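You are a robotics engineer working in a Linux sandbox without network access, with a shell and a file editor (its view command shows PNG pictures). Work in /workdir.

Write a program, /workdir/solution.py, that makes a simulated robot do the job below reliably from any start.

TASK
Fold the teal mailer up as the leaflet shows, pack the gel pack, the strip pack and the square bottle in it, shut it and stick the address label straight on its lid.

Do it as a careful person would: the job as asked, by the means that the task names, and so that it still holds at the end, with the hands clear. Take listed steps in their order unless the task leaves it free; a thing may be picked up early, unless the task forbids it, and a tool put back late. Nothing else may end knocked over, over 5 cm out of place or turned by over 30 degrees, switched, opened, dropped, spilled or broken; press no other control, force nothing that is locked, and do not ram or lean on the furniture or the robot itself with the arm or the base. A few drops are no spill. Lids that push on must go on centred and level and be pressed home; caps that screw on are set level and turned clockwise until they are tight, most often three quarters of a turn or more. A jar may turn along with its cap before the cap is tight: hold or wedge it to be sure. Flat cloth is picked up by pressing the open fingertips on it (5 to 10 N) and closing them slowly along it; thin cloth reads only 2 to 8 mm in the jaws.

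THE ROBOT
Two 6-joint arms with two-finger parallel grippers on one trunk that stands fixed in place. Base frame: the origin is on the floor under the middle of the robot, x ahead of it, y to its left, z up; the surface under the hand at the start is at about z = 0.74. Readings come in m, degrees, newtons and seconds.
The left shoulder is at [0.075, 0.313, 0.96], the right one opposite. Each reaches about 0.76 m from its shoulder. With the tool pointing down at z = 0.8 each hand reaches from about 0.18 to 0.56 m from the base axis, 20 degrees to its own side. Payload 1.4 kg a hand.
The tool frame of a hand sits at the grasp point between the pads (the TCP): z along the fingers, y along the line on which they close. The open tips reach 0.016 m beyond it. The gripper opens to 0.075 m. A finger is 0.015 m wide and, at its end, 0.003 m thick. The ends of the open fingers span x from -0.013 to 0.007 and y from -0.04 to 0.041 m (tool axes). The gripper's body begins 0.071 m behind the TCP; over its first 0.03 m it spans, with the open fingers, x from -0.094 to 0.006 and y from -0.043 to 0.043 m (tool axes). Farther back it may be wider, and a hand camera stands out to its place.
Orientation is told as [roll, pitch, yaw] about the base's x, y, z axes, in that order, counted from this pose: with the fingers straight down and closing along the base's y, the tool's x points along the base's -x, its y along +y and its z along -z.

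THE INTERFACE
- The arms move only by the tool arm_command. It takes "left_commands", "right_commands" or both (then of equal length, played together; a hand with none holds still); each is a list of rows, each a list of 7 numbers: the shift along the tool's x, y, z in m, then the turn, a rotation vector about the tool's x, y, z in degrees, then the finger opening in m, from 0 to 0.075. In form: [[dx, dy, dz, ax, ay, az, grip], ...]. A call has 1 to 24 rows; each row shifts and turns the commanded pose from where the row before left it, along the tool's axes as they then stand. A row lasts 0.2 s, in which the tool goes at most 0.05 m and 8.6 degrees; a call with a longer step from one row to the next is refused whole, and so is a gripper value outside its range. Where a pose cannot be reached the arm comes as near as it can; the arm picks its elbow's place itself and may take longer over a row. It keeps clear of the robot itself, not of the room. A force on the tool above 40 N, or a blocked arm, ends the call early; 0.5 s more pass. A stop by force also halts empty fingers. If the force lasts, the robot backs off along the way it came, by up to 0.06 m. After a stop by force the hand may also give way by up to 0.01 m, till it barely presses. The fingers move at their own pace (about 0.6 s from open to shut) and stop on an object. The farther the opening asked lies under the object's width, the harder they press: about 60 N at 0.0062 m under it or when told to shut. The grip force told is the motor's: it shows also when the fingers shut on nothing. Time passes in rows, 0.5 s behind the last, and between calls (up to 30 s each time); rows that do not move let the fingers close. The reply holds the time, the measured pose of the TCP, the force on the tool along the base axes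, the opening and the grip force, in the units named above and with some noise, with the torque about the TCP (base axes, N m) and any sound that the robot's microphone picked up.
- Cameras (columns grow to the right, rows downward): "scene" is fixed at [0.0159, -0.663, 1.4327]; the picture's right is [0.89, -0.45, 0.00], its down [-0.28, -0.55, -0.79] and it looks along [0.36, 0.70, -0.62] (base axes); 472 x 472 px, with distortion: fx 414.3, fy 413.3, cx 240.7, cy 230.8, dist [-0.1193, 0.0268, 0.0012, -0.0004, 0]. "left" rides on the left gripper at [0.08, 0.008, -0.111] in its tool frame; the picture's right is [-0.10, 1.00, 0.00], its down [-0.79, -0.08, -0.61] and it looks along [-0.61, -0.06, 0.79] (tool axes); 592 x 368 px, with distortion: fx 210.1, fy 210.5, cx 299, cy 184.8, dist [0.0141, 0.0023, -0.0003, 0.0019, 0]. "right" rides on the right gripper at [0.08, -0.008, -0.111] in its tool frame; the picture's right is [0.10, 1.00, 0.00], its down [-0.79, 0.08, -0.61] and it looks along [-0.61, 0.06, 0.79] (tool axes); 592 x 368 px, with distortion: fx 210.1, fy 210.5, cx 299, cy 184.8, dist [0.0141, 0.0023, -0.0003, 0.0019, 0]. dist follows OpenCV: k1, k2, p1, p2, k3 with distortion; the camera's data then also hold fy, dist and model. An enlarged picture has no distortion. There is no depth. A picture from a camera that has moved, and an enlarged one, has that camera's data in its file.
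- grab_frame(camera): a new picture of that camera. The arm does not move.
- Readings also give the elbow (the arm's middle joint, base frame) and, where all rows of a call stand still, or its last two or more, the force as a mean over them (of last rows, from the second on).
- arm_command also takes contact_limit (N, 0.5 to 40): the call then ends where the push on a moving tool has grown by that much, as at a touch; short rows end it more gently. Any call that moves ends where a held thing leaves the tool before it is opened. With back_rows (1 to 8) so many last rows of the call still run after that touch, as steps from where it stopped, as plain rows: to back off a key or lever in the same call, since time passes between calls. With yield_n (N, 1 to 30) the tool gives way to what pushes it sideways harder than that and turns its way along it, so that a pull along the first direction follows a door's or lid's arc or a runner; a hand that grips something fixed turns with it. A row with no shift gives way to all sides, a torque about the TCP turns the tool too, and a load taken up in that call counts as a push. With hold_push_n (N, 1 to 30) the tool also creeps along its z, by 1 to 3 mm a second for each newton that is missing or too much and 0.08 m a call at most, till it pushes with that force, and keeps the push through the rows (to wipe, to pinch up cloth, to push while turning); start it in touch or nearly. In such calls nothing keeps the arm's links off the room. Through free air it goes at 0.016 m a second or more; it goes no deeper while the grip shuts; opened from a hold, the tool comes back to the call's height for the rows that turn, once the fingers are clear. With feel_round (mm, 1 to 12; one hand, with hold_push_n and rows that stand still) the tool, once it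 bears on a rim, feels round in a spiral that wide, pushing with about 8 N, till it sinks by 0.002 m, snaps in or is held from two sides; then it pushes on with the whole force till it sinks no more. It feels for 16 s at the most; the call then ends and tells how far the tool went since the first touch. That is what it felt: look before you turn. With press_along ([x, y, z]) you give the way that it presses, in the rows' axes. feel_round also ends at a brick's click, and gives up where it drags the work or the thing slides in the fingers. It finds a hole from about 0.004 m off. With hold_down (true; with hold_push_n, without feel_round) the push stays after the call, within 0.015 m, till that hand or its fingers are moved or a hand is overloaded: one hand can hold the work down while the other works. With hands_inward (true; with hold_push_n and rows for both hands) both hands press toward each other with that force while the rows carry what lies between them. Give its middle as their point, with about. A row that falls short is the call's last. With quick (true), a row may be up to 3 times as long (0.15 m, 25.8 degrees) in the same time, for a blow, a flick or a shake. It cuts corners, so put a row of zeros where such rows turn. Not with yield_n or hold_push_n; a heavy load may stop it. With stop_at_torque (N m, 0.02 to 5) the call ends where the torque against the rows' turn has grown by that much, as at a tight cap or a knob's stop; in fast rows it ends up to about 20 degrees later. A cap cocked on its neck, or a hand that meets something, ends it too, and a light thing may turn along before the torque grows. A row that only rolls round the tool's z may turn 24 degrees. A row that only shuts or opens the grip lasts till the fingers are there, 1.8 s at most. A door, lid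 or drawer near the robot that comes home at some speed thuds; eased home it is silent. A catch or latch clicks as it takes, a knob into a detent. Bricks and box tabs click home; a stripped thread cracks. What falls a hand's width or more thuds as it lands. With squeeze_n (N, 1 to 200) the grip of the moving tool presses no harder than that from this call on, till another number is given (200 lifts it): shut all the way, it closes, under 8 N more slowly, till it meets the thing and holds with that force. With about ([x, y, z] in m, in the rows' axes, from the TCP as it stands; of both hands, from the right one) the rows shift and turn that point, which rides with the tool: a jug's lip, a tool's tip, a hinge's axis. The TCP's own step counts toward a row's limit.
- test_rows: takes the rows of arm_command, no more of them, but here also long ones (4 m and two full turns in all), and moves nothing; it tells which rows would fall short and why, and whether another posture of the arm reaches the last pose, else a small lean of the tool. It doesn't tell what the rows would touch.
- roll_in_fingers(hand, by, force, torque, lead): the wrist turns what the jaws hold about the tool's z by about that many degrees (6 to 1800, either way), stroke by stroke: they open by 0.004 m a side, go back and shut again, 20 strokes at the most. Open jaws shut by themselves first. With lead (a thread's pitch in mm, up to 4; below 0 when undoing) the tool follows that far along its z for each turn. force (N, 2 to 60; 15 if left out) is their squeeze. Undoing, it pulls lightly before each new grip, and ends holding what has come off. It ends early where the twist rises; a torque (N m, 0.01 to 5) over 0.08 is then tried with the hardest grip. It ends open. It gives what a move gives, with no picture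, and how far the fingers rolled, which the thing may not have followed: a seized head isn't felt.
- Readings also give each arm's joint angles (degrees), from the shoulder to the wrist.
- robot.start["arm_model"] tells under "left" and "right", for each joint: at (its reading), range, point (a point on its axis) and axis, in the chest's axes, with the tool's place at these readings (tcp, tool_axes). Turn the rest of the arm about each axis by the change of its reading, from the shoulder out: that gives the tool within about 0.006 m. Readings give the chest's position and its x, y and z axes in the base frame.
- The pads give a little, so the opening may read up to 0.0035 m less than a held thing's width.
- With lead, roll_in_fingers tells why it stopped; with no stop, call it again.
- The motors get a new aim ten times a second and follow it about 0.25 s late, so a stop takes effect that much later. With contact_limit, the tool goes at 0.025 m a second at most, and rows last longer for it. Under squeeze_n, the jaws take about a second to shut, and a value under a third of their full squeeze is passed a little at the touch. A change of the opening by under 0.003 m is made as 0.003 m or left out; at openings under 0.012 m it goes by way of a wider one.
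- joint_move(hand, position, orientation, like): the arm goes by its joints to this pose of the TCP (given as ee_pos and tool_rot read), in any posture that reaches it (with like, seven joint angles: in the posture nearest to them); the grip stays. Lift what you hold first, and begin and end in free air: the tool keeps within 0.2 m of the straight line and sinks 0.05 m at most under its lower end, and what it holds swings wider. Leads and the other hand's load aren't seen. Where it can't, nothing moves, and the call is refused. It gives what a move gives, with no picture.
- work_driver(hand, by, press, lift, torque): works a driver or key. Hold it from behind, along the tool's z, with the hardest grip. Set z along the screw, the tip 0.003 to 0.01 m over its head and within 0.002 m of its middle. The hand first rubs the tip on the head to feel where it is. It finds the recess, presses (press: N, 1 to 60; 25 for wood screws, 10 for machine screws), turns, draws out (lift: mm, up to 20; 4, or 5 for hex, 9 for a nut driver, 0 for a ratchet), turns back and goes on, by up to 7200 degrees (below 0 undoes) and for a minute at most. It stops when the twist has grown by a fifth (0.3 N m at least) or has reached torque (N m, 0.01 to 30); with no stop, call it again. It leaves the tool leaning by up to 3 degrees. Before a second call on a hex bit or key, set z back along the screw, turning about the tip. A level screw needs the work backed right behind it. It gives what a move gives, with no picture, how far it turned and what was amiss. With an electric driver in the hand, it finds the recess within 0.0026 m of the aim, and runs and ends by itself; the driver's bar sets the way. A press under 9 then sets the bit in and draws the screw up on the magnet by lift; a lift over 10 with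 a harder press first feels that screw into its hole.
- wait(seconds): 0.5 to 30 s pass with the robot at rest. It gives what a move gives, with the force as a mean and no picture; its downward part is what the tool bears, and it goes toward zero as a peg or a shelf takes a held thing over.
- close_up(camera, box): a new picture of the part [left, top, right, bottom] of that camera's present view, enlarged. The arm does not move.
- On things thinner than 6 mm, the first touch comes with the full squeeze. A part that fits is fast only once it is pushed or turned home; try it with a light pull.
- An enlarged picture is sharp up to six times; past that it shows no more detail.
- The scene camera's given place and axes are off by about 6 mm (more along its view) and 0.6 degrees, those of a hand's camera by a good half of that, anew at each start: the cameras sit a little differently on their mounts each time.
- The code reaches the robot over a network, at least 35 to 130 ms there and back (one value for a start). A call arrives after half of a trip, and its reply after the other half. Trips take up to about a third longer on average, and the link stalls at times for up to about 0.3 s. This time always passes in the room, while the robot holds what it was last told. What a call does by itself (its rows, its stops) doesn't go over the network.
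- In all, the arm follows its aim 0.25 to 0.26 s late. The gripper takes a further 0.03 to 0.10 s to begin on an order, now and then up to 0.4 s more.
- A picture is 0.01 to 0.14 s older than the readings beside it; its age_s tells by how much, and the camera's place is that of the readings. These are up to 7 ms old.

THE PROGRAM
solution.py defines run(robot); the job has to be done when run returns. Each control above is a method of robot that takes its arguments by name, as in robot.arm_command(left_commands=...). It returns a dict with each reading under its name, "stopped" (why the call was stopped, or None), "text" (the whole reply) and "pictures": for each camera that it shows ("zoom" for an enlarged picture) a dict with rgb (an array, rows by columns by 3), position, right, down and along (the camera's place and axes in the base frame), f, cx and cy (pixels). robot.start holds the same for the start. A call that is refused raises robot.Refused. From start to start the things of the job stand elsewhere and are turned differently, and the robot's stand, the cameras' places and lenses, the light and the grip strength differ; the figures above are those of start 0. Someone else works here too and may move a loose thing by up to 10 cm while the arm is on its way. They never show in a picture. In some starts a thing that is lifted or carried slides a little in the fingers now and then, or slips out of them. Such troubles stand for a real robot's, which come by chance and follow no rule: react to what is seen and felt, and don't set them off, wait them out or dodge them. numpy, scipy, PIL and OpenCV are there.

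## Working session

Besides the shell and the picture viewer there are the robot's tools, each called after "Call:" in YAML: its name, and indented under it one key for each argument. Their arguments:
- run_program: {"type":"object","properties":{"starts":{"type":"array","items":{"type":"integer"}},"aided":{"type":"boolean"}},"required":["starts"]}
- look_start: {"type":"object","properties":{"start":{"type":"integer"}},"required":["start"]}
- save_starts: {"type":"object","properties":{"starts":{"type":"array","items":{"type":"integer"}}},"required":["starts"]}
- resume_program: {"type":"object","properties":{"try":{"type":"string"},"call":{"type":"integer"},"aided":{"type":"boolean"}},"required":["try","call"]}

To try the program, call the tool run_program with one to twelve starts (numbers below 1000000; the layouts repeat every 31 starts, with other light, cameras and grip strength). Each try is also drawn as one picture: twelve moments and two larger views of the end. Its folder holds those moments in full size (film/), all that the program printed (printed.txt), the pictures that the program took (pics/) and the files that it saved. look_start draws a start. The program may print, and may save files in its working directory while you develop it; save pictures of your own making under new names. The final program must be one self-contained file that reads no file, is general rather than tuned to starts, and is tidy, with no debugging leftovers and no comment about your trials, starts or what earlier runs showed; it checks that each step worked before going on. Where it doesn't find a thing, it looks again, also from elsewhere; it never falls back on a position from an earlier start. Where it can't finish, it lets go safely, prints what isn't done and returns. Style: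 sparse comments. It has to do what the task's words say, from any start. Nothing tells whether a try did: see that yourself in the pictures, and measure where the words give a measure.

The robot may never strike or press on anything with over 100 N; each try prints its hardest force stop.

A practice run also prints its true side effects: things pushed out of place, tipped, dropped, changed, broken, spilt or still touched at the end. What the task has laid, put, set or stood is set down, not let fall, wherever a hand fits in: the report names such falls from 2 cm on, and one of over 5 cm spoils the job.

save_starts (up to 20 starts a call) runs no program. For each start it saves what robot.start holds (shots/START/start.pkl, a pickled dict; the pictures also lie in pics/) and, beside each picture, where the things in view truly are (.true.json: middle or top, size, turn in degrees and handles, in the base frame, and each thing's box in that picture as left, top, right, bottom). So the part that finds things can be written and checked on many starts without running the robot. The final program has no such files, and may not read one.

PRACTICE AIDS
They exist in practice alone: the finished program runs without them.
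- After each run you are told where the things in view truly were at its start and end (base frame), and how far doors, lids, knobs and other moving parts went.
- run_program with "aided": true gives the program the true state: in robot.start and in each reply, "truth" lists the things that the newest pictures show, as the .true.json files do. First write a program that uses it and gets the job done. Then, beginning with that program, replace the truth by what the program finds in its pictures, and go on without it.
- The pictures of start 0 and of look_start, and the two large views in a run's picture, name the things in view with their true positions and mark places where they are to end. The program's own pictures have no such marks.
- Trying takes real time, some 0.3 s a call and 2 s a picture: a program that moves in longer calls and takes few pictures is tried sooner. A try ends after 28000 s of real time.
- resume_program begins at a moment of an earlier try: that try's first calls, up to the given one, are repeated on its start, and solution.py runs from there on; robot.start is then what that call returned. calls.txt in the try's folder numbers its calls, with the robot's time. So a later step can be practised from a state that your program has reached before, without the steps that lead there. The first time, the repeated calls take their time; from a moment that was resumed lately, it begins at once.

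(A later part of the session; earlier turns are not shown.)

```bash
cd /workdir && cat src/c_model.py src/c_room.py src/d_sight.py
```

```text
# ---------------------------------------------------------------- the mailer
# Its frame: origin under the middle of the floor, x to the right, y toward the lid.

HALF = 1.5


def mirrored(half):
    return half + [(-x, y) for x, y in half[::-1]]


def die_cut():
    """name -> (parent, point on the crease, outward direction, outline) in the flat blank."""
    ear = [(95, 56.8), (139.5, 56.8), (143.3, 61), (143.3, 93), (119, 107.3), (95, 109)]
    wing = [(87, 114.3), (92, 114.7), (100, 117.3), (110, 124.5), (120, 135), (128.5, 146.5), (135, 157),
            (135, 191.7), (87, 208.8)]
    flap = [(81.8, 216), (81.8, 246), (80, 254.5), (75.4, 260.7), (69.2, 265), (61, 267)]
    panels = {'floor': (None, (0, 0), (0, 0), mirrored([(98.3, -54), (98.3, 54)])),
              'front': ('floor', (0, -54), (0, -1), mirrored([(95, -111.3), (95, -54)])),
              'back': ('floor', (0, 54), (0, 1), mirrored([(95, 54), (95, 112)])),
              'lid': ('back', (0, 112), (0, 1), mirrored([(87, 112), (87, 216)])),
              'flap': ('lid', (0, 216), (0, 1), mirrored(flap))}
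    for s in (1, -1):
        parts = {'front ear': ('front', 95, [(x, -y) for x, y in ear[::-1]]),
                 'back ear': ('back', 95, ear),
                 'wing': ('lid', 87, wing),
                 'outer': ('floor', 98.3, [(98.3, -55), (156.3, -55), (156.3, 55), (98.3, 55)]),
                 'top': (('outer', s), 156.3, [(156.3, -51), (163, -50.7), (163, 50.7), (156.3, 51)]),
                 'inner': (('top', s), 163, [(163, -50.7), (218.1, -48.4), (218.1, 48.4), (163, 50.7)])}
        for name, (parent, at, outline) in parts.items():
            panels[name, s] = parent, (s * at, 0), (s, 0), [(s * x, y) for x, y in outline[::s]]
    return {name: (parent, vec(*at, HALF), vec(*out, 0), np.array([(*p, HALF) for p in outline]))
            for name, (parent, at, out, outline) in panels.items()}


PANELS = die_cut()
NAMES = list(PANELS)
CREASES = NAMES[1:]


def frames(angles):
    """Where the folds take each panel, in the mailer's frame."""
    out = {'floor': np.eye(4)}
    for name in CREASES:
        parent, at, outward, _ = PANELS[name]
        out[name] = out[parent] @ about(at, vec(outward[1], -outward[0], 0) * angles.get(name, 0))
    return out


def cut_edges(step=4.0):
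    """Points along the cut edges: panel index, place and outward direction."""
    found = []
    for k, (name, (_, _, _, outline)) in enumerate(PANELS.items()):
        for a, b in zip(outline, np.roll(outline, -1, 0)):
            n, d = int(np.linalg.norm(b - a) / step), unit(b - a)
            out = vec(d[1], -d[0], 0)
            for t in (np.arange(n) + 0.5) / max(n, 1):
                p = a + t * (b - a)
                joined = any(cv2.pointPolygonTest(o[3][:, :2].astype('f4'), tuple((p + out / 2)[:2]), False) >= 0
                             for o in PANELS.values())
                notch, tab = name == 'front' and abs(p[0]) < 12, abs(p[0]) > 218 and 16 < abs(p[1]) < 40
                if not (joined or notch or tab):
                    found.append((k, p, out))
    for s in (1, -1):
        for t in (1, -1):
            for y in (21, 26, 31, 36):
                found += [(0, vec(s * 88.8, t * y, HALF), s * X), (0, vec(s * 93.6, t * y, HALF), -s * X)]
            found += [(0, vec(s * 91.2, t * 16.8, HALF), t * Y), (0, vec(s * 91.2, t * 39.6, HALF), -t * Y)]
    for a in (30, 60, 90, 120, 150):
        found.append((1, vec(10.4 * cos(a), 10.4 * sin(a) - 111.3, HALF), -vec(cos(a), sin(a), 0)))
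    return [np.array(column) for column in zip(*found)]


EDGE_PANEL, EDGE_AT, EDGE_OUT = cut_edges()


def panel_points(outline, step=6.0):
    rim = [a + t * (b - a) for a, b in zip(outline, np.roll(outline, -1, 0))
           for t in np.arange(0, 1, step / np.linalg.norm(b - a))]
    low, high = outline.min(0), outline.max(0)
    inside = [(x, y, HALF) for x in np.arange(low[0] + 4, high[0], 9) for y in np.arange(low[1] + 4, high[1], 9)
              if cv2.pointPolygonTest(outline[:, :2].astype('f4'), (x, y), False) > 0]
    return np.array(rim + inside)


POINTS = {name: panel_points(panel[3]) for name, panel in PANELS.items()}


# ---------------------------------------------------------------- room for the hands

NOTHING = np.zeros((0, 3))


def block(xs, ys, zs):
    return np.array([(x, y, z) for x in xs for y in ys for z in zs], float)


def solid(T, size, step=10.0):
    """Points that fill a cuboid."""
    return apply(T, block(*(np.linspace(-s / 2, s / 2, int(s / step) + 2) for s in size)))


CASING = [block((-94, 6), (-48, 48), (-117, -80)), block((-76, -12), (-32, 32), (-215, -117)),
          block((66, 100), (-22, 22), (-150, -115)), block((-20, 70), (-8, 8), (-140, -120))]
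FINGER_CUTS = [block((x, 6), (0, t), (z,)) for z, x, t in ((0, -6, 3), (-22, -24, 8), (-45, -48, 18), (-62, -92, 27),
                                                           (-80, -94, 28))]
FINGER = [np.vstack(pair) for pair in zip(FINGER_CUTS, FINGER_CUTS[1:])]
CASING_FACES, FINGER_FACES = ([np.unique(ConvexHull(part).equations.round(6), axis=0) for part in parts]
                              for parts in (CASING, FINGER))
CASING_POINTS = np.unique(np.vstack([(p[:, None] + p).reshape(-1, 3) / 2 for p in CASING]), axis=0)
BULK, BULK_RADII = np.array([(87, -8, -136), (-44, -6, -195), (-37, -2, -59)]), vec(31, 52, 88)


def fingers(width):
    return [(part + Y * width / 2) * (1, s, 1) for s in (1, -1) for part in FINGER]


def hand_points(T, width):
    return apply(T, np.vstack([CASING_POINTS] + fingers(width)))


def outside(faces, p):
    return min((p @ H[:, :3].T + H[:, 3]).max(1).min() for H in faces) if len(p) else 50.0


def hand_gaps(T, width, points):
    """How far the nearest of the points lies from the gripper's casing and from its fingers."""
    p = apply(inv(T), points)
    p = p[(abs(p - (0, 0, -105)) < (130, 90, 140)).all(1)]
    near = p[(p[:, 2] > -100) & (p[:, 0] < 30)]
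    return (outside(CASING_FACES, p[p[:, 2] < -50]),
            outside(FINGER_FACES, np.c_[near[:, 0], abs(near[:, 1]) - width / 2, near[:, 2]]))


def link_points(side, T):
    """Points along the middle of the wrist's motor, the wrist and the forearm."""
    q = inverse(side, T)[0]
    out, wrist = vec(cos(q[0]), sin(q[0]), 0), apply(T, WRIST - TIP)
    pitch = q[1] + q[2] + q[3] - 180
    knuckle = wrist + DROP * (out * sin(pitch) + Z * cos(pitch))
    elbow = vec(60, 300 * side, 960) + out * (20 + UPPER * sin(q[1])) + Z * UPPER * cos(q[1])
    motor = wrist + 65 * (out * cos(pitch) - Z * sin(pitch))
    return np.vstack([np.linspace(motor, wrist, 3), (wrist + knuckle) / 2, np.linspace(knuckle, elbow, 8)])


class Posture:
    """An arm as an obstacle."""

    def __init__(self, side, T, width):
        self.T, self.width, self.points, self.links = T, width, hand_points(T, width), link_points(side, T)

    def gap(self, other):
        gaps = [np.linalg.norm(self.links[:, None] - other.links, axis=2).min() - 100]
        for a, b in ((self, other), (other, self)):
            gaps += [*hand_gaps(a.T, a.width, b.points), np.linalg.norm(a.points[:, None] - b.links, axis=2).min() - 52]
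        return min(gaps)

    def link_gap(self, points):
        return np.linalg.norm(self.links[:7, None] - points[::3], axis=2).min(initial=90) - 40

    def table_gap(self):
        z = self.points[:, 2] - TABLE
        upper = apply(inv(self.T), self.points)[:, 2] < -30
        return min(z[upper].min(), self.links[:, 2].min() - TABLE - 45)

    def trunk_gap(self):
        x, y, z = apply(self.T, BULK).T
        gaps = [np.linalg.norm(np.maximum(v, 0), axis=0) + np.minimum(v.max(0), 0)
                for v in (np.array([x - 150, z - 845]), np.array([x - 100, abs(abs(y) - 300) - 40, z - 962]))]
        return (np.minimum(*gaps) - BULK_RADII).min()


def search(misses, usual, spread, tries=24):
    """The values within the spread that miss least, with a slight liking for the usual ones."""
    usual, spread = np.array(usual, float), np.array(spread, float)

    def residuals(u):
        return np.r_[misses(usual + u * spread), 0.25 * u]

    def cost(u):
        return np.square(residuals(u)).sum()

    best = np.zeros(len(usual))
    if cost(best) > 0.02:
        best = least_squares(residuals, best, jac=lambda u: slopes(residuals, u), bounds=(-1, 1), max_nfev=10,
                             ftol=0.02).x
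    if cost(best) > 1:
        guess = min(np.random.default_rng(0).uniform(-0.8, 0.8, (tries, len(usual))), key=cost)
        best = min(best, least_squares(residuals, guess, jac=lambda u: slopes(residuals, u), bounds=(-1, 1),
                                       max_nfev=10, ftol=0.02).x, key=cost)
    return usual + best * spread


def slopes(function, x, step=0.03):
    here = function(x)
    return np.array([function(x + d) - here for d in np.eye(len(x)) * step]).T / step


# ---------------------------------------------------------------- seeing

def given_pose(picture):
    u, _, v = np.linalg.svd(np.array([picture['right'], picture['down'], picture['along']]).T)
    return pose(np.array(picture['position']) * 1000, u @ v)


def sample(image, uv):
    uv = np.clip(uv, -50, 5000).astype('f4')
    grid = uv if uv.ndim == 3 else uv[None]
    out = cv2.remap(image, grid[..., 0], grid[..., 1], cv2.INTER_LINEAR, borderMode=cv2.BORDER_REPLICATE)
    return out if uv.ndim == 3 else out[0]


class Shot:
    def __init__(self, camera, picture, body):
        self.camera, self.picture = camera, picture
        self.rgb = np.asarray(picture['rgb'], 'f4')
        r, g, b = cv2.split(self.rgb)
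        self.teal = g - r - np.maximum(0, b - g)
        self.light = (r + g + b) / 3
        self.card = (cv2.blur(self.teal, (3, 3)) > 0.2 * cv2.blur(g, (3, 3)) + 3).astype('f4')
        self.vote = self.card - ((r > 1.1 * b) & (self.light > 80))
        self.given = given_pose(picture)
        self.hands = {arm.name: (arm.read, arm.width) for arm in (body.left, body.right)}
        self.T = self.given

    def project(self, points, T=None):
        c = self.picture
        d = apply(inv(self.T if T is None else T), points)
        z = np.maximum(d[..., 2], 1)
        x, y = d[..., 0] / z, d[..., 1] / z
        k1, k2, p1, p2, _ = c.get('dist', [0] * 5)
        r2 = np.minimum(x * x + y * y, 3.5)
        g = 1 + k1 * r2 + k2 * r2 * r2
        return np.stack([c['f'] * (x * g + 2 * p1 * x * y + p2 * (r2 + 2 * np.minimum(x * x, 4))) + c['cx'],
                         c.get('fy', c['f']) * (y * g + p1 * (r2 + 2 * np.minimum(y * y, 4)) + 2 * p2 * x * y)
                         + c['cy']], -1)

    def rays(self, uv):
        c = self.picture
        K = np.array([[c['f'], 0, c['cx']], [0, c.get('fy', c['f']), c['cy']], [0, 0, 1]])
        xy = cv2.undistortPoints(np.asarray(uv, float).reshape(-1, 1, 2), K, np.array(c.get('dist', [0.0] * 5)))[:, 0]
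        return np.c_[xy, np.ones(len(xy))] @ self.T[:3, :3].T

    def on_level(self, uv, z):
        d = self.rays(uv)
        return self.T[:3, 3] + d * ((z - self.T[2, 3]) / d[:, 2:])

    def overlap(self, place, folds):
        """How well the mailer, placed and folded like this, would cover the teal in the picture and not the table."""
        mask = np.zeros(self.teal.shape, 'u1')
        for name, T in frames(folds).items():
            corners = apply(place @ T, PANELS[name][3])
            if apply(inv(self.T), corners)[:, 2].min() > 20:
                cv2.fillConvexPoly(mask, np.round(self.project(corners)).astype('i4'), 1)
        return (self.vote * mask).sum() / max(self.card.sum(), 0.05 * mask.size)

    def within(self, uv, border=4):
        h, w = self.teal.shape
        return (uv[..., 0] > border) & (uv[..., 0] < w - border) & (uv[..., 1] > border) & (uv[..., 1] < h - border)


def through_card(eye, points, placed, own):
    """Which points are hidden from the eye by another panel."""
    hidden = np.zeros(len(points), bool)
    for k, name in enumerate(NAMES):
        back = inv(placed[k])
        e, p = apply(back, eye), apply(back, points)
        t = (HALF - e[2]) / (p[:, 2] - e[2] + 1e-9)
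        hit = e[:2] + t[:, None] * (p - e)[:, :2]
        corners = PANELS[name][3][:, :2]
        along = unit(np.roll(corners, -1, 0) - corners)
        normal = np.c_[along[:, 1], -along[:, 0]]
        inside = (hit @ normal.T - (corners * normal).sum(1)).max(1) < 2
        hidden |= inside & (t > 0) & (t < 1) & (own != k)
    return hidden


class Sight:
    """Keeps one estimate of the joint offsets, the camera mounts, the mailer's place and its folds."""
    BIAS = {'left': slice(0, 6), 'right': slice(6, 12)}
    MOUNT = {'left': slice(12, 18), 'right': slice(18, 24), 'scene': slice(24, 30)}
    PLACE, FOLDS, SIZE = slice(30, 36), slice(36, 52), 52
    PLAY = vec(0.17, 0.1, 0.15, 0.2, 0.12, 0.25)

    def __init__(self, robot, body):
        self.robot, self.body = robot, body
        self.x = np.zeros(self.SIZE)
        spread = [1, 1, 1, 2, 2, 2.5] * 2 + [3, 3, 3, 0.4, 0.4, 0.4] * 2 + [7, 7, 12, 0.7, 0.7, 0.7] + [0.01] * 22
        self.P = np.diag(np.square(spread))
        self.mount = {name: inv(getattr(body, name).read) @ given_pose(robot.start['pictures'][name]) for name in SIDE}

    def place_of(self, x):
        px, py, yaw, lift, *tilt = x[self.PLACE]
        return flat(px, py, yaw, TABLE + lift) @ pose(R=turn((*tilt, 0)))

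    @property
    def place(self):
        return self.place_of(self.x)

    @property
    def folds(self):
        return dict(zip(CREASES, self.x[self.FOLDS]))

    def reset(self, i, value, spread):
        self.P[i, :] = self.P[:, i] = 0
        self.x[i], self.P[i, i] = value, spread ** 2

    def expect(self, name, angle, spread):
        self.reset(self.FOLDS.start + CREASES.index(name), angle, spread)

    def expect_place(self, T, spread):
        for k, (value, scale) in enumerate(((T[0, 3], 1), (T[1, 3], 1), (bearing(T[:, 0]), 0.5))):
            self.reset(self.PLACE.start + k, value, spread * scale)

    def camera_of(self, shot, x, play=0):
        m = x[self.MOUNT[shot.camera]]
        fix = pose(m[:3], turn(m[3:]))
        if shot.camera == 'scene':
            return shot.given @ fix
        hand = getattr(self.body, shot.camera).to_true(shot.hands[shot.camera][0], x[self.BIAS[shot.camera]] + play)
        return hand @ self.mount[shot.camera] @ fix

    def shoot(self, camera, box=None):
        if box is None:
            picture = self.robot.grab_frame(camera=camera)['pictures'][camera]
        else:
            picture = self.robot.close_up(camera=camera, box=[int(v) for v in box])['pictures']['zoom']
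        shot = Shot(camera, picture, self.body)
        shot.T = self.camera_of(shot, self.x)
        return shot

    def zoom(self, camera, points, margin=8):
        """An enlarged picture around these points."""
        whole = Shot(camera, self.robot.start['pictures'][camera], self.body)
        uv = whole.project(points, self.camera_of(whole, self.x))
        size = np.array(whole.teal.shape[::-1])
        low, high = np.clip(uv.min(0) - margin, 0, size), np.clip(uv.max(0) + margin, 0, size)
        span = size * max(((high - low) / size).max(), 0.17)
        if span[0] > 0.85 * size[0]:
            return self.shoot(camera)
        corner = np.clip((low + high - span) / 2, 0, size - span)
        return self.shoot(camera, [*corner, *(corner + span)])

    def hand_mask(self, shot, grow=5):
        mask = np.zeros(shot.teal.shape, 'u1')
        for name, (read, width) in shot.hands.items():
            T = getattr(self.body, name).to_true(read)
            for k, part in enumerate(CASING + fingers(width)):
                points = apply(T, part)
                if (name != shot.camera or k not in (1, 2, 3)) and apply(inv(shot.T), points)[:, 2].min() > 5:
                    cv2.fillConvexPoly(mask, cv2.convexHull(np.clip(shot.project(points), -3e3, 3e3).astype('i4')), 1)
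        return cv2.dilate(mask, np.ones((grow, grow), 'u1')).astype('f4')

    def keep(self, x, P):
        self.x, self.P = x[:self.SIZE].copy(), P[:self.SIZE, :self.SIZE].copy()
        for name in SIDE:
            getattr(self.body, name).bias = self.x[self.BIAS[name]].copy()

    def see_fingertips(self, arm):
        """Finds how the camera sits on its mount from the tips of the open fingers."""
        tips = np.array([(4.5, s * (arm.width / 2 + 1), 0) for s in (1, -1)])
        shot = self.zoom(arm.name, apply(arm.at, tips), 30)
        level = np.percentile(shot.rgb[..., 1], 70)
        dark = cv2.morphologyEx((cv2.blur(shot.rgb[..., 1], (3, 3)) < 0.6 * level).astype('u1'), cv2.MORPH_OPEN,
                                np.ones((5, 5), 'u1'))
        _, blobs = cv2.connectedComponents(dark)
        seen = []
        for tip in tips:
            end, root = shot.project(apply(arm.at, [tip, tip + (-4, np.sign(tip[1]) * 3, -28)]))
            u, v = np.clip(root, 0, np.array(dark.shape[::-1]) - 1).astype(int)
            pixels = np.argwhere(blobs == blobs[v, u])[:, ::-1]
            reach = pixels @ unit(end - root)
            seen.append(pixels[reach > reach.max() - 3].mean(0) + 2 * unit(end - root))
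            if not dark[v, u] or np.linalg.norm(seen[-1] - end) > 0.085 * shot.picture['f']:
                return False

        def miss(x):
            return (shot.project(apply(arm.to_true(arm.read, x[self.BIAS[arm.name]]), tips),
                                 self.camera_of(shot, x)) - seen).ravel() / 1.5

        J = np.array([(miss(self.x + d) - miss(self.x)) * 100 for d in np.eye(self.SIZE) / 100]).T
        S = np.linalg.inv(J @ self.P @ J.T + np.eye(4))
        if miss(self.x) @ S @ miss(self.x) > 25:
            return False
        gain = self.P @ J.T @ S
        self.keep(self.x - gain @ miss(self.x), self.P - gain @ J @ self.P)
        return True

    def find_blank(self, shots):
        """Searches the whole table for the flat blank; returns the share of it that was seen."""
        cell = 5.0
        gx, gy = np.meshgrid(np.arange(-150, 1100, cell), np.arange(-750, 750, cell), indexing='ij')
        votes, count = np.zeros(gx.shape, 'f4'), np.zeros(gx.shape, 'f4')
        for shot in shots:
            uv = shot.project(np.dstack([gx, gy, 0 * gx + TABLE]))
            vote = sample(shot.vote, uv) * shot.within(uv)
            votes, count = votes + vote, count + abs(vote)
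        votes /= np.maximum(count, 1)
        best = 0, None
        for yaw in range(0, 360, 3):
            stencil = np.zeros((113, 113), 'f4')
            for panel in PANELS.values():
                corners = (panel[3] @ turn(Z * yaw).T)[:, 1::-1] / cell + 56
                cv2.fillConvexPoly(stencil, np.round(corners).astype('i4'), 1)
            _, score, _, (j, i) = cv2.minMaxLoc(cv2.matchTemplate(votes, stencil / stencil.sum(), cv2.TM_CCORR))
            if score > best[0]:
                best = score, flat(gx[i + 56, 0], gy[0, j + 56], yaw)
        if best[1] is not None:
            self.expect_place(best[1], 20)
        return best[0]

    def panels_of(self, x):
        place = self.place_of(x)
        return np.array([place @ T for T in frames(dict(zip(CREASES, x[self.FOLDS]))).values()])

    def match_edges(self, shot, placed, reach):
        """Pairs visible points of the cut edges with edges in the picture."""
        eye = shot.T[:3, 3]
        T = placed[EDGE_PANEL]
        world = np.einsum('nij,nj->ni', T[:, :3, :3], EDGE_AT) + T[:, :3, 3]
        face = np.sign(((eye - world) * T[:, :3, 2]).sum(1))[:, None] * HALF
        local, world = EDGE_AT + face * Z, world + face * T[:, :3, 2]
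        out = np.einsum('nij,nj->ni', T[:, :3, :3], EDGE_OUT)
        uv = shot.project(world)
        along = shot.project(world + np.cross(T[:, :3, 2], out)) - uv
        n = unit(np.c_[along[:, 1], -along[:, 0]])
        n *= np.sign(((shot.project(world + out) - uv) * n).sum(1))[:, None]
        ok = shot.within(uv) & ~through_card(eye, world, placed, EDGE_PANEL) & (sample(shot.masked, uv) < 0.5)
        steps = np.arange(-reach, reach + 0.1, 0.5)
        line, d = uv[:, None] + n[:, None] * steps[:, None], n[:, None]
        drop = sample(shot.teal, line - d) - sample(shot.teal, line + d)
        fair = (sample(shot.card, line - 2.5 * d) > 0.5) & (sample(shot.card, line + 2.5 * d) < 0.5) \
            & (sample(shot.masked, line + 2 * d) < 0.5) & shot.within(line)
        k = (drop * fair * (1 - 0.4 * abs(steps) / reach)).argmax(1)
        peak = (drop * fair)[np.arange(len(k)), k]
        w = np.maximum(drop - peak[:, None] / 2, 0) * (abs(steps - steps[k][:, None]) < 2)
        found = uv + n * ((w * steps).sum(1) / (w.sum(1) + 1e-9))[:, None]
        shown = ok.sum()
        ok &= peak > 8
        return EDGE_PANEL[ok], local[ok], found[ok], n[ok], shown

    def fit(self, shots, reaches=(10, 7, 5, 3, 3)):
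        """Fits the estimate to the pictures; returns the share of the visible outline that agrees."""
        size = self.SIZE + 6 * len(shots)
        x = prior = np.r_[self.x, np.zeros(size - self.SIZE)]
        weight = np.diag(np.r_[np.zeros(self.SIZE), np.tile(self.PLAY, len(shots)) ** -2.0])
        weight[:self.SIZE, :self.SIZE] = np.linalg.inv(self.P)

        def cameras(x):
            return [self.camera_of(shot, x, play) for shot, play in zip(shots, x[self.SIZE:].reshape(-1, 6))]

        def misses(eyes, placed):
            out = []
            for shot, eye, (k, local, found, n, _) in zip(shots, eyes, pairs):
                world = np.einsum('nij,nj->ni', placed[k, :3, :3], local) + placed[k, :3, 3]
                out.append(((shot.project(world, eye) - found) * n).sum(1))
            return np.concatenate(out)

        for shot, eye in zip(shots, cameras(x)):
            shot.T = eye
            shot.masked = self.hand_mask(shot)
        for reach in reaches:
            eyes, placed = cameras(x), self.panels_of(x)
            for shot, eye in zip(shots, eyes):
                shot.T = eye
            pairs = [self.match_edges(shot, placed, reach) for shot in shots]
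            r = misses(eyes, placed)
            J = np.array([(misses(eyes, self.panels_of(x + d)) if self.PLACE.start <= i < self.SIZE else
                           misses(cameras(x + d), placed)) - r for i, d in enumerate(np.eye(size) / 100)]).T * 100
            step = np.zeros(size)
            for scale in (reach, reach / 2, reach / 4, reach / 5):
                w = 1 / (1 + ((r + J @ step) / scale) ** 2) / (0.6 * reach) ** 2
                H = weight + J.T @ (J * w[:, None])
                step = -np.linalg.solve(H, weight @ (x - prior) + J.T @ (w * r))
            x = x + step
        for shot, eye in zip(shots, cameras(x)):
            shot.T = eye
        share = (abs(r + J @ step) < 1.5).sum() / max(40, sum(pair[4] for pair in pairs))
        if share > 0.4:
            self.keep(x, np.linalg.inv(H))
        return share
```

```bash
cd /workdir && cat src/e_job.py src/f_fold.py
```

```text
# ---------------------------------------------------------------- planning moves

def hand(p, yaw, lean=0.0, toward=None):
    """Fingertips at p, the sloping side of the fingers toward yaw, the tips leaning toward a bearing."""
    toward = yaw if toward is None else toward
    return pose(p, turn(vec(sin(toward), -cos(toward), 0) * lean) @ turn(Z * yaw) @ DOWN)


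def sided(s, T):
    """A hand's pose in the mailer's frame, mirrored where s is -1."""
    return np.diag([s, 1, 1, 1]) @ T @ np.diag([1, s, 1, 1])


def backed(T, d):
    return T @ pose((0, 0, -d))


def joint_line(arm, A, B):
    a, b = inverse(arm.side, A)[0], inverse(arm.side, B)[0]
    n = int(max(np.linalg.norm(A[:3, 3] - B[:3, 3]) / 28, abs(a - b).max() / 12)) + 1
    line = [(forward(arm.side, a + t * (b - a)), t) for t in np.arange(1, n) / n]
    return [pose(blend(A, B, t)[:3, 3], T) for T, t in line] + [B]


class Mover:
    # The room wanted: to joint limits, the table, the trunk, things from casing and fingers, and the other arm.
    ROOM = vec(6, 12, 20, 12, 5, 20)
    edge = 0.0

    def __init__(self, robot):
        self.robot = robot
        self.body = Body(robot)
        self.left, self.right = self.body.left, self.body.right
        self.sight = Sight(robot, self.body)
        self.things, self.cards = {}, {}

    def other(self, arm):
        return self.left if arm is self.right else self.right

    def go(self, arm, *path, **options):
        return self.body.move({arm: list(path)}, **options)

    def rest_pose(self, arm):
        return hand((300, 290 * arm.side, 940), -45 * arm.side, 25)

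    def way(self, v, s=1):
        return self.sight.place[:3, :3] @ (vec(*v) * (s, 1, 1))

    def card(self, changes):
        """Points on each panel after these changes to the folds and the place."""
        folds = {**self.sight.folds, **changes}
        place = folds.pop('place', self.sight.place)
        key = tuple(folds.values())
        if key not in self.cards:
            if len(self.cards) > 300:
                self.cards.clear()
            self.cards[key] = {name: apply(T, POINTS[name]) for name, T in frames(folds).items()}
        return {name: apply(place, points) for name, points in self.cards[key].items()}

    def obstacles(self, changes):
        return {name: p[p[:, 2] > TABLE + 8] for name, p in {**self.card(changes), **self.things}.items()}

    def crowding(self, changes):
        """How far the mailer would fall short of room to the things, the trunk and the table's edge."""
        card = np.vstack(list(self.card(changes).values()))[::3]
        gaps = [cKDTree(points).query(card, distance_upper_bound=60)[0].min() for points in self.things.values()]
        gaps += [card[:, 0].min() - 150, apply(changes['place'], block((-70, 70), (-54, 54), (0,)))[:, 0].min() - self.edge + 15]
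        return np.maximum(0, 1 - np.array(gaps) / 25)

    def postures(self, arm, aim=None):
        """Where the arm is and, if it pushes, where it is commanded to be."""
        aim = aim or Aim(arm.goal, arm.grip, arm.push)
        poses = [aim.T] + ([bent(arm.side, aim.T, aim.push)] if np.linalg.norm(aim.push) > 3 else [])
        return [Posture(arm.side, T, aim.grip) for T in poses]

    def room(self, scenes):
        """The room of each hand in each scene (arm -> aim); an arm that is left out stays where it is."""
        present, found = {arm: self.postures(arm) for arm in (self.left, self.right)}, []
        for scene in scenes:
            placed = {**present, **{arm: self.postures(arm, aim) for arm, aim in scene.items()}}
            apart = min(a.gap(b) for a in placed[self.left] for b in placed[self.right])
            parts = self.obstacles({k: v for aim in scene.values() for k, v in aim.folds.items()})
            for arm, aim in scene.items():
                me = placed[arm][0]
                firm, soft = (np.vstack([NOTHING] + [p for name, p in parts.items() if (name in aim.touch) == touched])
                              for touched in (False, True))
                casing, finger = hand_gaps(aim.T, aim.grip, firm)
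                found.append((min(arm.room(p.T) for p in placed[arm]), me.table_gap(),
                              min(p.trunk_gap() for p in placed[arm]),
                              min(casing, hand_gaps(aim.T, aim.grip, soft)[0], me.link_gap(firm), me.link_gap(soft)),
                              finger, apart))
        return np.array(found)

    def wants(self, scenes):
        """How far the scenes fall short of the room wanted."""
        flips = 0
        for arm in (self.left, self.right):
            joints = [inverse(arm.side, scene[arm].T)[0][5] for scene in scenes if arm in scene]
            flips += (abs(np.diff(joints)) > 170).sum()
        moved = [self.crowding(aim.folds) for scene in scenes for aim in scene.values() if 'place' in aim.folds]
        return np.r_[np.ravel(moved), np.maximum(0, 1 - self.room(scenes) / self.ROOM).ravel(), 10.0 * flips]

    def plan(self, make, usual, spread, choices=((),)):
        """Values near the usual ones, after one of the choices, for which the scenes from make have room."""
        def cost(choice, values):
            return np.square(self.wants(make(*choice, *values))).sum()

        found = []
        for choice in sorted(choices, key=lambda choice: cost(choice, usual)):
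            values = search(lambda values: self.wants(make(*choice, *values)), usual, spread)
            found.append((cost(choice, values), (*choice, *values)))
            if found[-1][0] < 0.3:
                break
        best = min(found)[1]
        least = self.room(make(*best)).min(0)
        log('plan', make.__name__, np.round(best), least.round(), min(found)[0], why(self, make(*best)))
        if (least < (0, -2, -5, -4, -4, -8)).any():
            raise Failure('the hands have no room')
        return best

    def plan_scenes(self, make, *ranges):
        return make(*self.plan(make, *ranges))

    def route(self, arm, T, grip):
        """A clear way from where the hand is to T."""
        A, best = arm.goal, (np.inf, None)
        for rise, out in [(0, 0)] + [(r, o) for o in (0, 70, 150) for r in (30, 70, 120, 180, 240)]:
            tops = [pose((*E[:2, 3], max(E[2, 3], min(A[2, 3], T[2, 3]) + rise)), E) for E in (A, T)]
            tops = [shifted(E, (-out / 3, out * arm.side, 0)) for E in tops] if rise else []
            stops = [A, *tops, T]
            aims = [Aim(E, grip) for P, Q in zip(stops, stops[1:]) for E in joint_line(arm, P, Q)]
            cost = (rise + out) / 500 + 3 * np.square(self.wants([{arm: aim} for aim in aims])[:-7]).sum()
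            if cost < best[0]:
                best = cost, aims
            if best[0] < 0.3 + rise / 500:
                break
        if best[0] > 2:
            log('route', arm.name, best[0], self.room([{arm: aim} for aim in best[1]]).min(0).round())
        return best[1]

    def travel(self, arm, aim, *then, **options):
        if arm.strayed:
            self.body.jump(arm, arm.at)
        return self.go(arm, *self.route(arm, aim.T, aim.grip), *then, **options)

    def park(self, arm):
        self.travel(arm, Aim(self.rest_pose(arm), arm.grip), speed=200)

    def survey(self):
        arms = self.left, self.right
        self.body.move({arm: [Aim(self.rest_pose(arm), 0)] for arm in arms}, speed=200)
        shots = [self.sight.shoot(camera) for camera in ('scene', 'left', 'right')]
        log('blank', self.sight.find_blank(shots))
        for shot in shots:
            log('fit', self.sight.fit([shot], (24, 18, 12, 8, 5, 3, 3)))
        for arm in arms:
            self.calibrate(arm)

    def calibrate(self, arm):
        centre, s, tips = apply(self.sight.place, (0, 40, 0)), arm.side, False
        ahead = bearing(centre - (60, 300 * s, 0))
        for back, height, yaw, lean, toward in ((60, 110, 0, 25, 0), (30, 70, -60, 25, -40), (10, 60, 0, 15, 0),
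                                                (50, 70, 70, 25, 50)):
            p = centre + (-back * cos(ahead), -back * sin(ahead), height)
            T = hand(p, ahead + s * yaw, lean, ahead + s * toward)
            while arm.room(T) < 5:
                T = shifted(T, (-10 * cos(ahead), -10 * sin(ahead), 0))
            self.go(arm, Aim(T, 0 if tips else 75), rest=1)
            tips = tips or self.sight.see_fingertips(arm)
            log('calib', tips, self.sight.fit([self.sight.shoot(arm.name)], (14, 10, 6, 4, 3)))
        self.go(arm, Aim(self.rest_pose(arm), 0))


# ---------------------------------------------------------------- folding

def family(name):
    """A panel and all that hangs on it."""
    return [name] + [n for child in CREASES if PANELS[child][0] == name for n in family(child)]


def side_parts(s):
    return family(('outer', s)) + [('front ear', s), ('back ear', s)]


class Pinch:
    """Where the fingertips hold a panel: this far along its crease and from it, slanting toward the crease's end."""

    def __init__(self, name, flip, along, radius, slant):
        _, at, out, _ = PANELS[name]
        side = abs(np.cross(out, Z))
        z = -out * cos(slant) - side * sin(slant)
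        self.name, self.flip, self.along, self.radius, self.slant = name, flip, along, radius, slant
        double = name[0] == 'outer'
        self.local = pose(at + side * along + out * radius + double * 3.3 * Z, np.c_[np.cross(flip * Z, z), flip * Z, z])
        self.touch = side_parts(name[1]) if double else family(name)

    def aim(self, place, folds, grip=0, press=0, back=0):
        T = backed(place @ frames(folds)[self.name] @ self.local, back)
        return Aim(T, grip, -Z * press, {**folds, 'place': place}, () if grip else self.touch)

    def seen(self, sight, T):
        """The pinch that a hand at T really has."""
        parent, at, out, _ = PANELS[self.name]
        side = abs(np.cross(out, Z))
        T = inv(sight.place @ frames(sight.folds)[parent]) @ T
        p = T[:3, 3] - at
        return Pinch(self.name, self.flip, p @ side, np.hypot(p @ out, p[2]), -np.degrees(np.arcsin(T[:3, 2] @ side)))


def tipped(place, angle):
    """The mailer tipped up about its front crease."""
    return place @ about(vec(0, -54, 0), X * angle)


class Folder(Mover):
    def arm_at(self, s):
        return self.right if s > 0 else self.left

    def look(self, *arms, moved=0):
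        if moved:
            self.sight.expect_place(self.sight.place, moved)
        shots = [self.sight.zoom('scene', np.vstack(list(self.card({}).values())), 8 + moved / 2)]
        shots += [self.sight.shoot(arm.name) for arm in arms]
        share = self.sight.fit(shots, [r for r in (30, 24, 18) if r < 2 * moved] + [14, 10, 6, 4, 3])
        log('look', share, err(self))
        return share

    def let_go(self, arm, width=36, back=45):
        self.go(arm, Aim(arm.goal, arm.grip), Aim(arm.goal, width), rest=2)
        self.go(arm, backed(arm.goal, back))

    def follow(self, arm, aim_at, stops, effort, most):
        """Goes through the stops against a crease, each time with as much more effort as the last step lacked.

        The aims' pushes are those for each newton of effort along the way.
        """
        for stop in stops:
            aim = aim_at(stop)
            ahead = unit((aim.T - aim_at(stop - 1).T)[:3, 3])
            aim.push *= effort
            self.go(arm, aim, speed=90)
            lag = (arm.goal - arm.at)[:3, 3] @ ahead
            effort = float(np.clip(effort + 0.9 * arm.stiffness(ahead) * lag, 0.5, most))
            if stop == stops[-1]: log('follow', stop, lag, effort, state(self, arm))
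        return effort

    def fold_front(self):
        """Takes the front wall where it overhangs the table, and folds it far enough for it to stay up."""
        arm, start = self.left, self.sight.place

        def taking(pinch):
            top = shifted(pinch.aim(start, {'front': 45}).T, self.way((0, -5, -5)))
            across = self.way((0, 1, 1)) * sin(45)
            low = shifted(top, across * 35 - Z * 48)
            return [Aim(backed(low, 55), 75), Aim(low, 75), Aim(shifted(top, across * 18), 40), Aim(top, 0)]

        def cranking(flip, along, slant, x, y, yaw):
            pinch = Pinch('front', flip, along, 30, slant)
            deep = Pinch('front', flip, along - 6, 40, slant)
            over = deep.aim(flat(x, y, yaw), {'front': 156}, press=16)
            over.T = shifted(over.T, Z * 12)
            return [{arm: aim} for aim in (taking(pinch)[-1], deep.aim(flat(x, y, yaw), {'front': 80}), over)]

        flip, along, slant, *there = self.plan(cranking, (-30, -8, self.edge + 80, -40, -45), (25, 15, 80, 100, 35),
                                               ((1,), (-1,)))
        pinch, there = Pinch('front', flip, along, 30, slant), flat(*there)
        aims = taking(pinch)
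        self.travel(arm, *aims[:2])
        self.go(arm, *aims[2:], speed=60, rest=3)
        start = start @ pose(Y * 15)
        self.go(arm, *[pinch.aim(start, {'front': a}, press=6) for a in (45, 60, 75)], speed=80, rest=1)
        self.sight.expect_place(start, 15)
        self.sight.expect('front', 70, 8)
        self.look(self.right, moved=15)
        pinch = pinch.seen(self.sight, arm.at)
        log('pinch', pinch.along, pinch.radius, pinch.slant)
        self.go(arm, *[pinch.aim(blend(self.sight.place, there, t), {'front': 70}, press=2) for t in np.linspace(0, 1, 6)])
        self.go(arm, *[pinch.aim(there, {'front': a}, press=8 + max(0, a - 110) / 5) for a in np.linspace(80, 156, 9)], rest=1)
        self.sight.expect_place(there, 5)
        snap(self, 'over', arm=arm)
        self.robot.wait(seconds=30)
        self.go(arm, *[pinch.aim(there, {'front': a}, press=(a - 80) / 6) for a in range(145, 84, -10)])
        self.let_go(arm)
        self.sight.expect('front', 85, 8)
        self.park(arm)
        self.look(self.left, self.right, moved=6)

    def fold_back(self):
        """One hand lifts the mailer by its front wall; the other takes the lid and folds the back wall with it."""
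        left, right, start, front = self.left, self.right, self.sight.place, self.sight.folds['front']

        def stages(flip, along, slant, lid_slant, *there):
            wall, lid, place = Pinch('front', flip, along, 30, slant), Pinch('lid', -1, -72, 28, lid_slant), flat(*there)
            raised = tipped(shifted(place, Z * 35), 22)
            return wall, lid, [
                {right: wall.aim(start, {'front': front}, 40)},
                {right: wall.aim(raised, {'front': 52}), left: lid.aim(raised, {'front': 52}, 60)},
                {right: Aim(self.rest_pose(right), 0), left: lid.aim(place, {'back': 132, 'lid': -6}, press=10)}]

        def lifting(*values):
            return stages(*values)[2]

        def holding(side, x, y, yaw, lean, toward):
            held = Aim(place @ hand((x, y, 3), side + yaw, lean, toward), 0, -Z * 15)
            return [{right: held, left: lid.aim(place, {'back': back})} for back in (45, 95)]

        values = self.plan(lifting, (45, 10, -62, *start[:2, 3], bearing(start[:, 0])), (30, 25, 12, 50, 60, 25),
                           ((1,), (-1,)))
        (wall, lid, scenes), place = stages(*values), flat(*values[-3:])
        held = holding(*self.plan(holding, (40, 10, 0, 28, 90), (30, 15, 30, 8, 40), ((0,), (180,))))[0][right]
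        raised = shifted(place, Z * 35)
        self.travel(right, wall.aim(start, {'front': front}, 40, back=50), scenes[0][right])
        self.go(right, wall.aim(start, {'front': front}), rest=3)
        self.go(right, wall.aim(shifted(start, Z * 15), {'front': 55}), wall.aim(raised, {'front': 45}),
                wall.aim(raised, {'front': 30}), rest=4, speed=100)
        self.sight.expect_place(place, 5)
        shots = [self.sight.zoom('scene', np.vstack(list(self.card(scenes[1][left].folds).values())), 30),
                 self.sight.shoot('left')]
        tilt = max(range(0, 46, 2), key=lambda t: sum(shot.overlap(tipped(raised, t), {'front': 30 + t}) for shot in shots))
        taking = lid.aim(tipped(raised, tilt), {}, 60)
        self.things['shown'] = np.vstack(list(self.card(taking.folds).values()))
        self.travel(left, Aim(backed(taking.T, 85), 60))
        del self.things['shown']
        self.go(left, taking, Aim(taking.T, 0), rest=3, speed=100)
        self.body.move({right: [wall.aim(tipped(place, 16), {'front': front})],
                        left: [lid.aim(tipped(place, 16), {})]}, speed=80, rest=1)
        self.let_go(right)
        self.travel(right, Aim(backed(held.T, 60), 0))
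        snap(self, 'down', ('scene',), arm=left)
        self.body.move({right: [Aim(shifted(held.T, Z * 20), 0), Aim(held.T, 0, -Z * 4), held],
                        left: [lid.aim(tipped(place, 16), {})] + [lid.aim(place, {'back': 40})] * 2}, speed=80)
        snap(self, 'held', ('scene',), arm=left)

        def folding(back, steep=False):
            aim = lid.aim(place, {'back': back, 'lid': min(0, (115 - back) / 3)})
            slope = max(160, back + 20) if steep else back
            aim.push = self.way((0, -sin(slope), cos(slope))) / cos(slope - back)
            return aim

        effort = self.follow(left, folding, (58, 76, 92), 2, 9)
        self.follow(left, lambda back: folding(back, True), (92,), effort, 9)
        self.sight.expect('back', 90, 5)
        self.go(right, Aim(right.goal, 0), backed(right.goal, 70))
        self.park(right)
        self.follow(left, lambda back: folding(back, True), (108, 122, 134, 134), effort, 11)
        snap(self, 'over', ('scene',), arm=left)
        self.robot.wait(seconds=15)
        self.go(left, *[lid.aim(place, {'back': back}, press=8) for back in range(120, 89, -10)], rest=1)
        self.sight.expect('back', 88, 6)
        self.sight.expect('lid', 0, 5)
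        self.look(right, moved=12)
        self.grip = lid.seen(self.sight, left.at)
        log('pinch', self.grip.along, self.grip.radius, self.grip.slant)

    def holding(self, place, press=12, lift=0, back=90):
        """The hand that holds the lid or a finished side wall presses the mailer on the table."""
        folds = {'back': back, 'lid': 0} if self.grip.name == 'lid' else {self.grip.name: 90}
        aim = self.grip.aim(shifted(place, Z * lift), folds)
        aim.push = -press * place[:3, :3] @ (0, cos(back), sin(back))
        return aim

    def ear_aim(self, place, s, t, angle, lean, yaw, toward, last_yaw, last_toward):
        wall, share = 'back' if t > 0 else 'front', np.clip(angle / 160, 0, 1)
        spoke, ahead = (vec(cos(a), -t * sin(a), 0) for a in (angle, angle + 90))
        leaning = about(vec(0, t * 54, HALF), X * t * (self.sight.folds[wall] - 90))
        p = vec(95, t * 54, 22) + (36 + max(0, -angle) / 4) * spoke - 7 * ahead
        p[1] = apply(leaning, p)[1]
        T = place @ sided(s, hand(p, yaw + share * (last_yaw - yaw), lean, toward + share * (last_toward - toward)))
        name = wall + ' ear', s
        return Aim(T, 0, place[:3, :3] @ (ahead * (s, 1, 1)), {name: max(-28, angle)}, (name, wall) if angle > -40 else ())

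    def ear_scenes(self, place, s, t, *stance):
        aims = [self.ear_aim(place, s, t, angle, *stance) for angle in (-52, 30, 100, 155)]
        return [{self.arm_at(s): aim} for aim in [Aim(backed(aims[0].T, 45), 0, folds=aims[0].folds)] + aims]

    def fold_ear(self, s, t):
        arm, place = self.arm_at(s), self.sight.place

        def sweeping(*stance):
            return self.ear_scenes(place, s, t, *stance)

        stance = self.plan(sweeping, self.EAR_STANCES[t], (14, 40, 40, 40, 40))
        scenes = sweeping(*stance)
        self.travel(arm, scenes[0][arm], Aim(scenes[1][arm].T, 0))
        effort = 1
        self.follow(arm, lambda angle: self.ear_aim(place, s, t, angle, *stance), (-10, 25, 60, 95, 125, 150, 150), effort, 5)
        snap(self, 'ear', (arm.name,), arm=arm)
        self.robot.wait(seconds=5)
        back = [self.ear_aim(place, s, t, angle, *stance).T for angle in (125, 95, 65)]
        self.go(arm, *back, backed(back[-1], 50))
        self.sight.expect(('back ear' if t > 0 else 'front ear', s), 85, 10)
        snap(self, 'ear', (arm.name,), arm=arm)

    def right_front(self, s):
        """Pushes the front wall upright, so that its ear lies low enough for the side wall to close over it."""
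        arm, place = self.arm_at(s), self.sight.place

        def pushing(x, yaw, lean, toward):
            return [{arm: Aim(place @ sided(s, hand((x, y, z), yaw, lean, toward)), 0, self.way((0, push, 0)), touch=touch)}
                    for y, z, push, touch in ((-80, 85, 0, ()), (-80, 38, 0, ()), (-57, 38, 2, ('front', ('front ear', s))))]

        above, before, pushed = (scene[arm] for scene in self.plan_scenes(pushing, (70, 0, 15, 130), (20, 40, 15, 50)))
        self.travel(arm, above, before)
        self.go(arm, pushed, speed=60, rest=3)
        snap(self, 'pushed', (arm.name,), arm=arm)
        self.go(arm, before, above)
        snap(self, 'left', (arm.name,), arm=arm)

    EAR_STANCES = {-1: (28, 0, 160, 0, 150), 1: (38, 0, 180, 0, 145)}

    # The inner fingertip's x and z, the hand's roll and opening, and the folds of the outer wall and the rest.
    ROLL = np.array([(234, 12, 38, 0, 0, 0), (205, 10, 42, 0, 8, 4), (196, 30, 42, 0, 16, 12), (164, 50, 36, 0, 35, 25),
                     (130, 68, 30, 40, 58, 25), (100, 74, 24, 62, 88, 20), (76, 73, 22, 62, 90, 60),
                     (52, 68, 20, 62, 90, 85), (54, 48, 12, 55, 90, 110), (62, 30, 4, 44, 90, 135),
                     (70, 19, 0, 35, 90, 150), (87, 30, 0, 16, 90, 178)], float)

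    def side_aim(self, place, s, stage, y, pitch):
        x, z, roll, grip, outer, rest = (np.interp(stage, 10 * np.arange(len(self.ROLL)), c) for c in self.ROLL.T)
        R = turn(Y * roll) @ turn(X * pitch * min(1, stage / 40)) @ turn(Z * 90) @ DOWN
        T = place @ sided(s, pose(vec(x, y, z) + turn(Y * roll) @ X * grip / 2, R))
        push = vec(-s, 0, 0) if stage < 65 else vec(-s / 2, 0, -1) if stage < 75 else -Z
        return Aim(T, grip, place[:3, :3] @ push, {('outer', s): outer, ('top', s): rest / 2, ('inner', s): rest / 2},
                   side_parts(s))

    def side_scenes(self, place, s, *stance):
        return [{self.arm_at(s): self.side_aim(place, s, stage, *stance)} for stage in (0, 40, 70, 110)]

    def roll_side(self, s):
        arm, holder, place = self.arm_at(s), self.arm_at(-s), self.sight.place

        def rolling(*stance):
            return self.side_scenes(place, s, *stance)

        def aim_at(stage):
            return self.side_aim(place, s, stage, *stance)

        stance = self.plan(rolling, (0, 30), (12, 15))
        self.travel(arm, Aim(shifted(aim_at(0).T, Z * 30), 0), aim_at(0).T)
        self.go(holder, self.holding(place, 0, 55 if self.grip.name == 'lid' else 35), rest=1)
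        snap(self, 'lifted', ('scene', arm.name), arm=arm)
        self.go(arm, aim_at(10).T, speed=80)
        self.go(holder, self.holding(place, 0), self.holding(place))
        snap(self, 'under', (arm.name,), arm=arm)
        for first in (20, 30, 30):
            effort = self.follow(arm, aim_at, range(first, 81, 10), 1.5, 8)
            self.follow(arm, aim_at, (90, 100), effort, 3.5)
            snap(self, 'rolled', (arm.name,), arm=arm)
            if self.latch_side(arm, s, aim_at(100).T, aim_at(110).T, stance[1]):
                return
            self.travel(arm, Aim(shifted(aim_at(20).T, Z * 20), 0))
        raise Failure('a side wall does not click home')

    def latch_side(self, arm, s, low, high, pitch):
        """Squeezes the double wall, rising so that its tabs ride over the floor, and presses them into their slots."""
        clicks = self.body.clicks
        for _ in range(3):
            self.go(arm, Aim(low, 35))
            self.go(arm, Aim(high, 14), speed=14)
            self.go(arm, Aim(high, 0), rest=3)
            snap(self, 'shut', (arm.name,), arm=arm)
            if arm.width < 10.5:
                break
        for name in side_parts(s):
            self.sight.expect(name, 90, 2)
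        top = self.sight.place @ sided(s, pose((94.5, 0, 61), turn(X * pitch) @ turn(Z * 90) @ DOWN))
        self.go(arm, Aim(high, 36), rest=2)
        self.go(arm, Aim(shifted(top, Z * 16), 36), Aim(shifted(top, Z * 16), 0), rest=2)
        self.go(arm, Aim(shifted(top, Z * 5), 0), Aim(top, 0, -Z * 1.5), Aim(top, 0, -Z * 3), Aim(top, 0, -Z * 5), speed=25, rest=2)
        log('clicks', self.body.clicks - clicks)
        self.go(arm, shifted(top, Z * 20))
        snap(self, 'pressed', (arm.name,), arm=arm)
        return self.body.clicks > clicks

    def side_work(self, place, s, pitch, leaning=90):
        holder = self.arm_at(-s)
        return [{**scene, holder: self.holding(place, back=back)} for back, scenes in (
            (90, self.side_scenes(place, s, 0, pitch)[::3]),
            (leaning, self.ear_scenes(place, s, 1, *self.EAR_STANCES[1])[1::3])) for scene in scenes]

    def take_side(self, s):
        """The hand takes its finished side wall, and the other hand lets go."""
        arm, place = self.arm_at(s), self.sight.place

        def taking(along, slant):
            pinch = Pinch(('outer', s), 1, along, 32, slant)
            return [{arm: pinch.aim(place, {('outer', s): 90}, 36, back=back)} for back in (45, 0)]

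        along, slant = self.plan(taking, (-5, -25), (15, 20))
        self.travel(arm, *[scene[arm] for scene in taking(along, slant)])
        self.grip = Pinch(('outer', s), 1, along, 32, slant)
        self.go(arm, self.holding(place, 0), self.holding(place, 0), rest=2)
        self.go(arm, self.holding(place))
        snap(self, 'taken', (arm.name,), arm=arm)
        self.let_go(self.other(arm), 40, 85)
        self.park(self.other(arm))

    def fold_side(self, s):
        arm, holder, start = self.arm_at(s), self.arm_at(-s), self.sight.place
        leaning = 76 if self.grip.name == 'lid' else 90

        def working(pitch, *there):
            return self.side_work(flat(*there), s, pitch, leaning)

        place = flat(*self.plan(working, (30, self.edge + 85, -20 * s, -90 + 15 * s), (15, 50, 140, 25))[1:])
        self.go(holder, *[self.holding(blend(start, place, t), 0, 6) for t in np.linspace(0, 1, 6)], rest=1)
        self.go(holder, self.holding(place, 2), self.holding(place), self.holding(place, back=leaning), rest=1)
        self.sight.expect_place(place, 8)
        self.sight.expect('back', min(leaning, 87), 6)
        self.look(arm, moved=8)
        save(self, f'held{s}')
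        for t in (-1, 1):
            self.fold_ear(s, t)
        self.go(holder, self.holding(self.sight.place), rest=1)
        self.sight.expect('back', 90, 4)
        save(self, f'ears{s}')
        self.right_front(s)
        self.roll_side(s)
```

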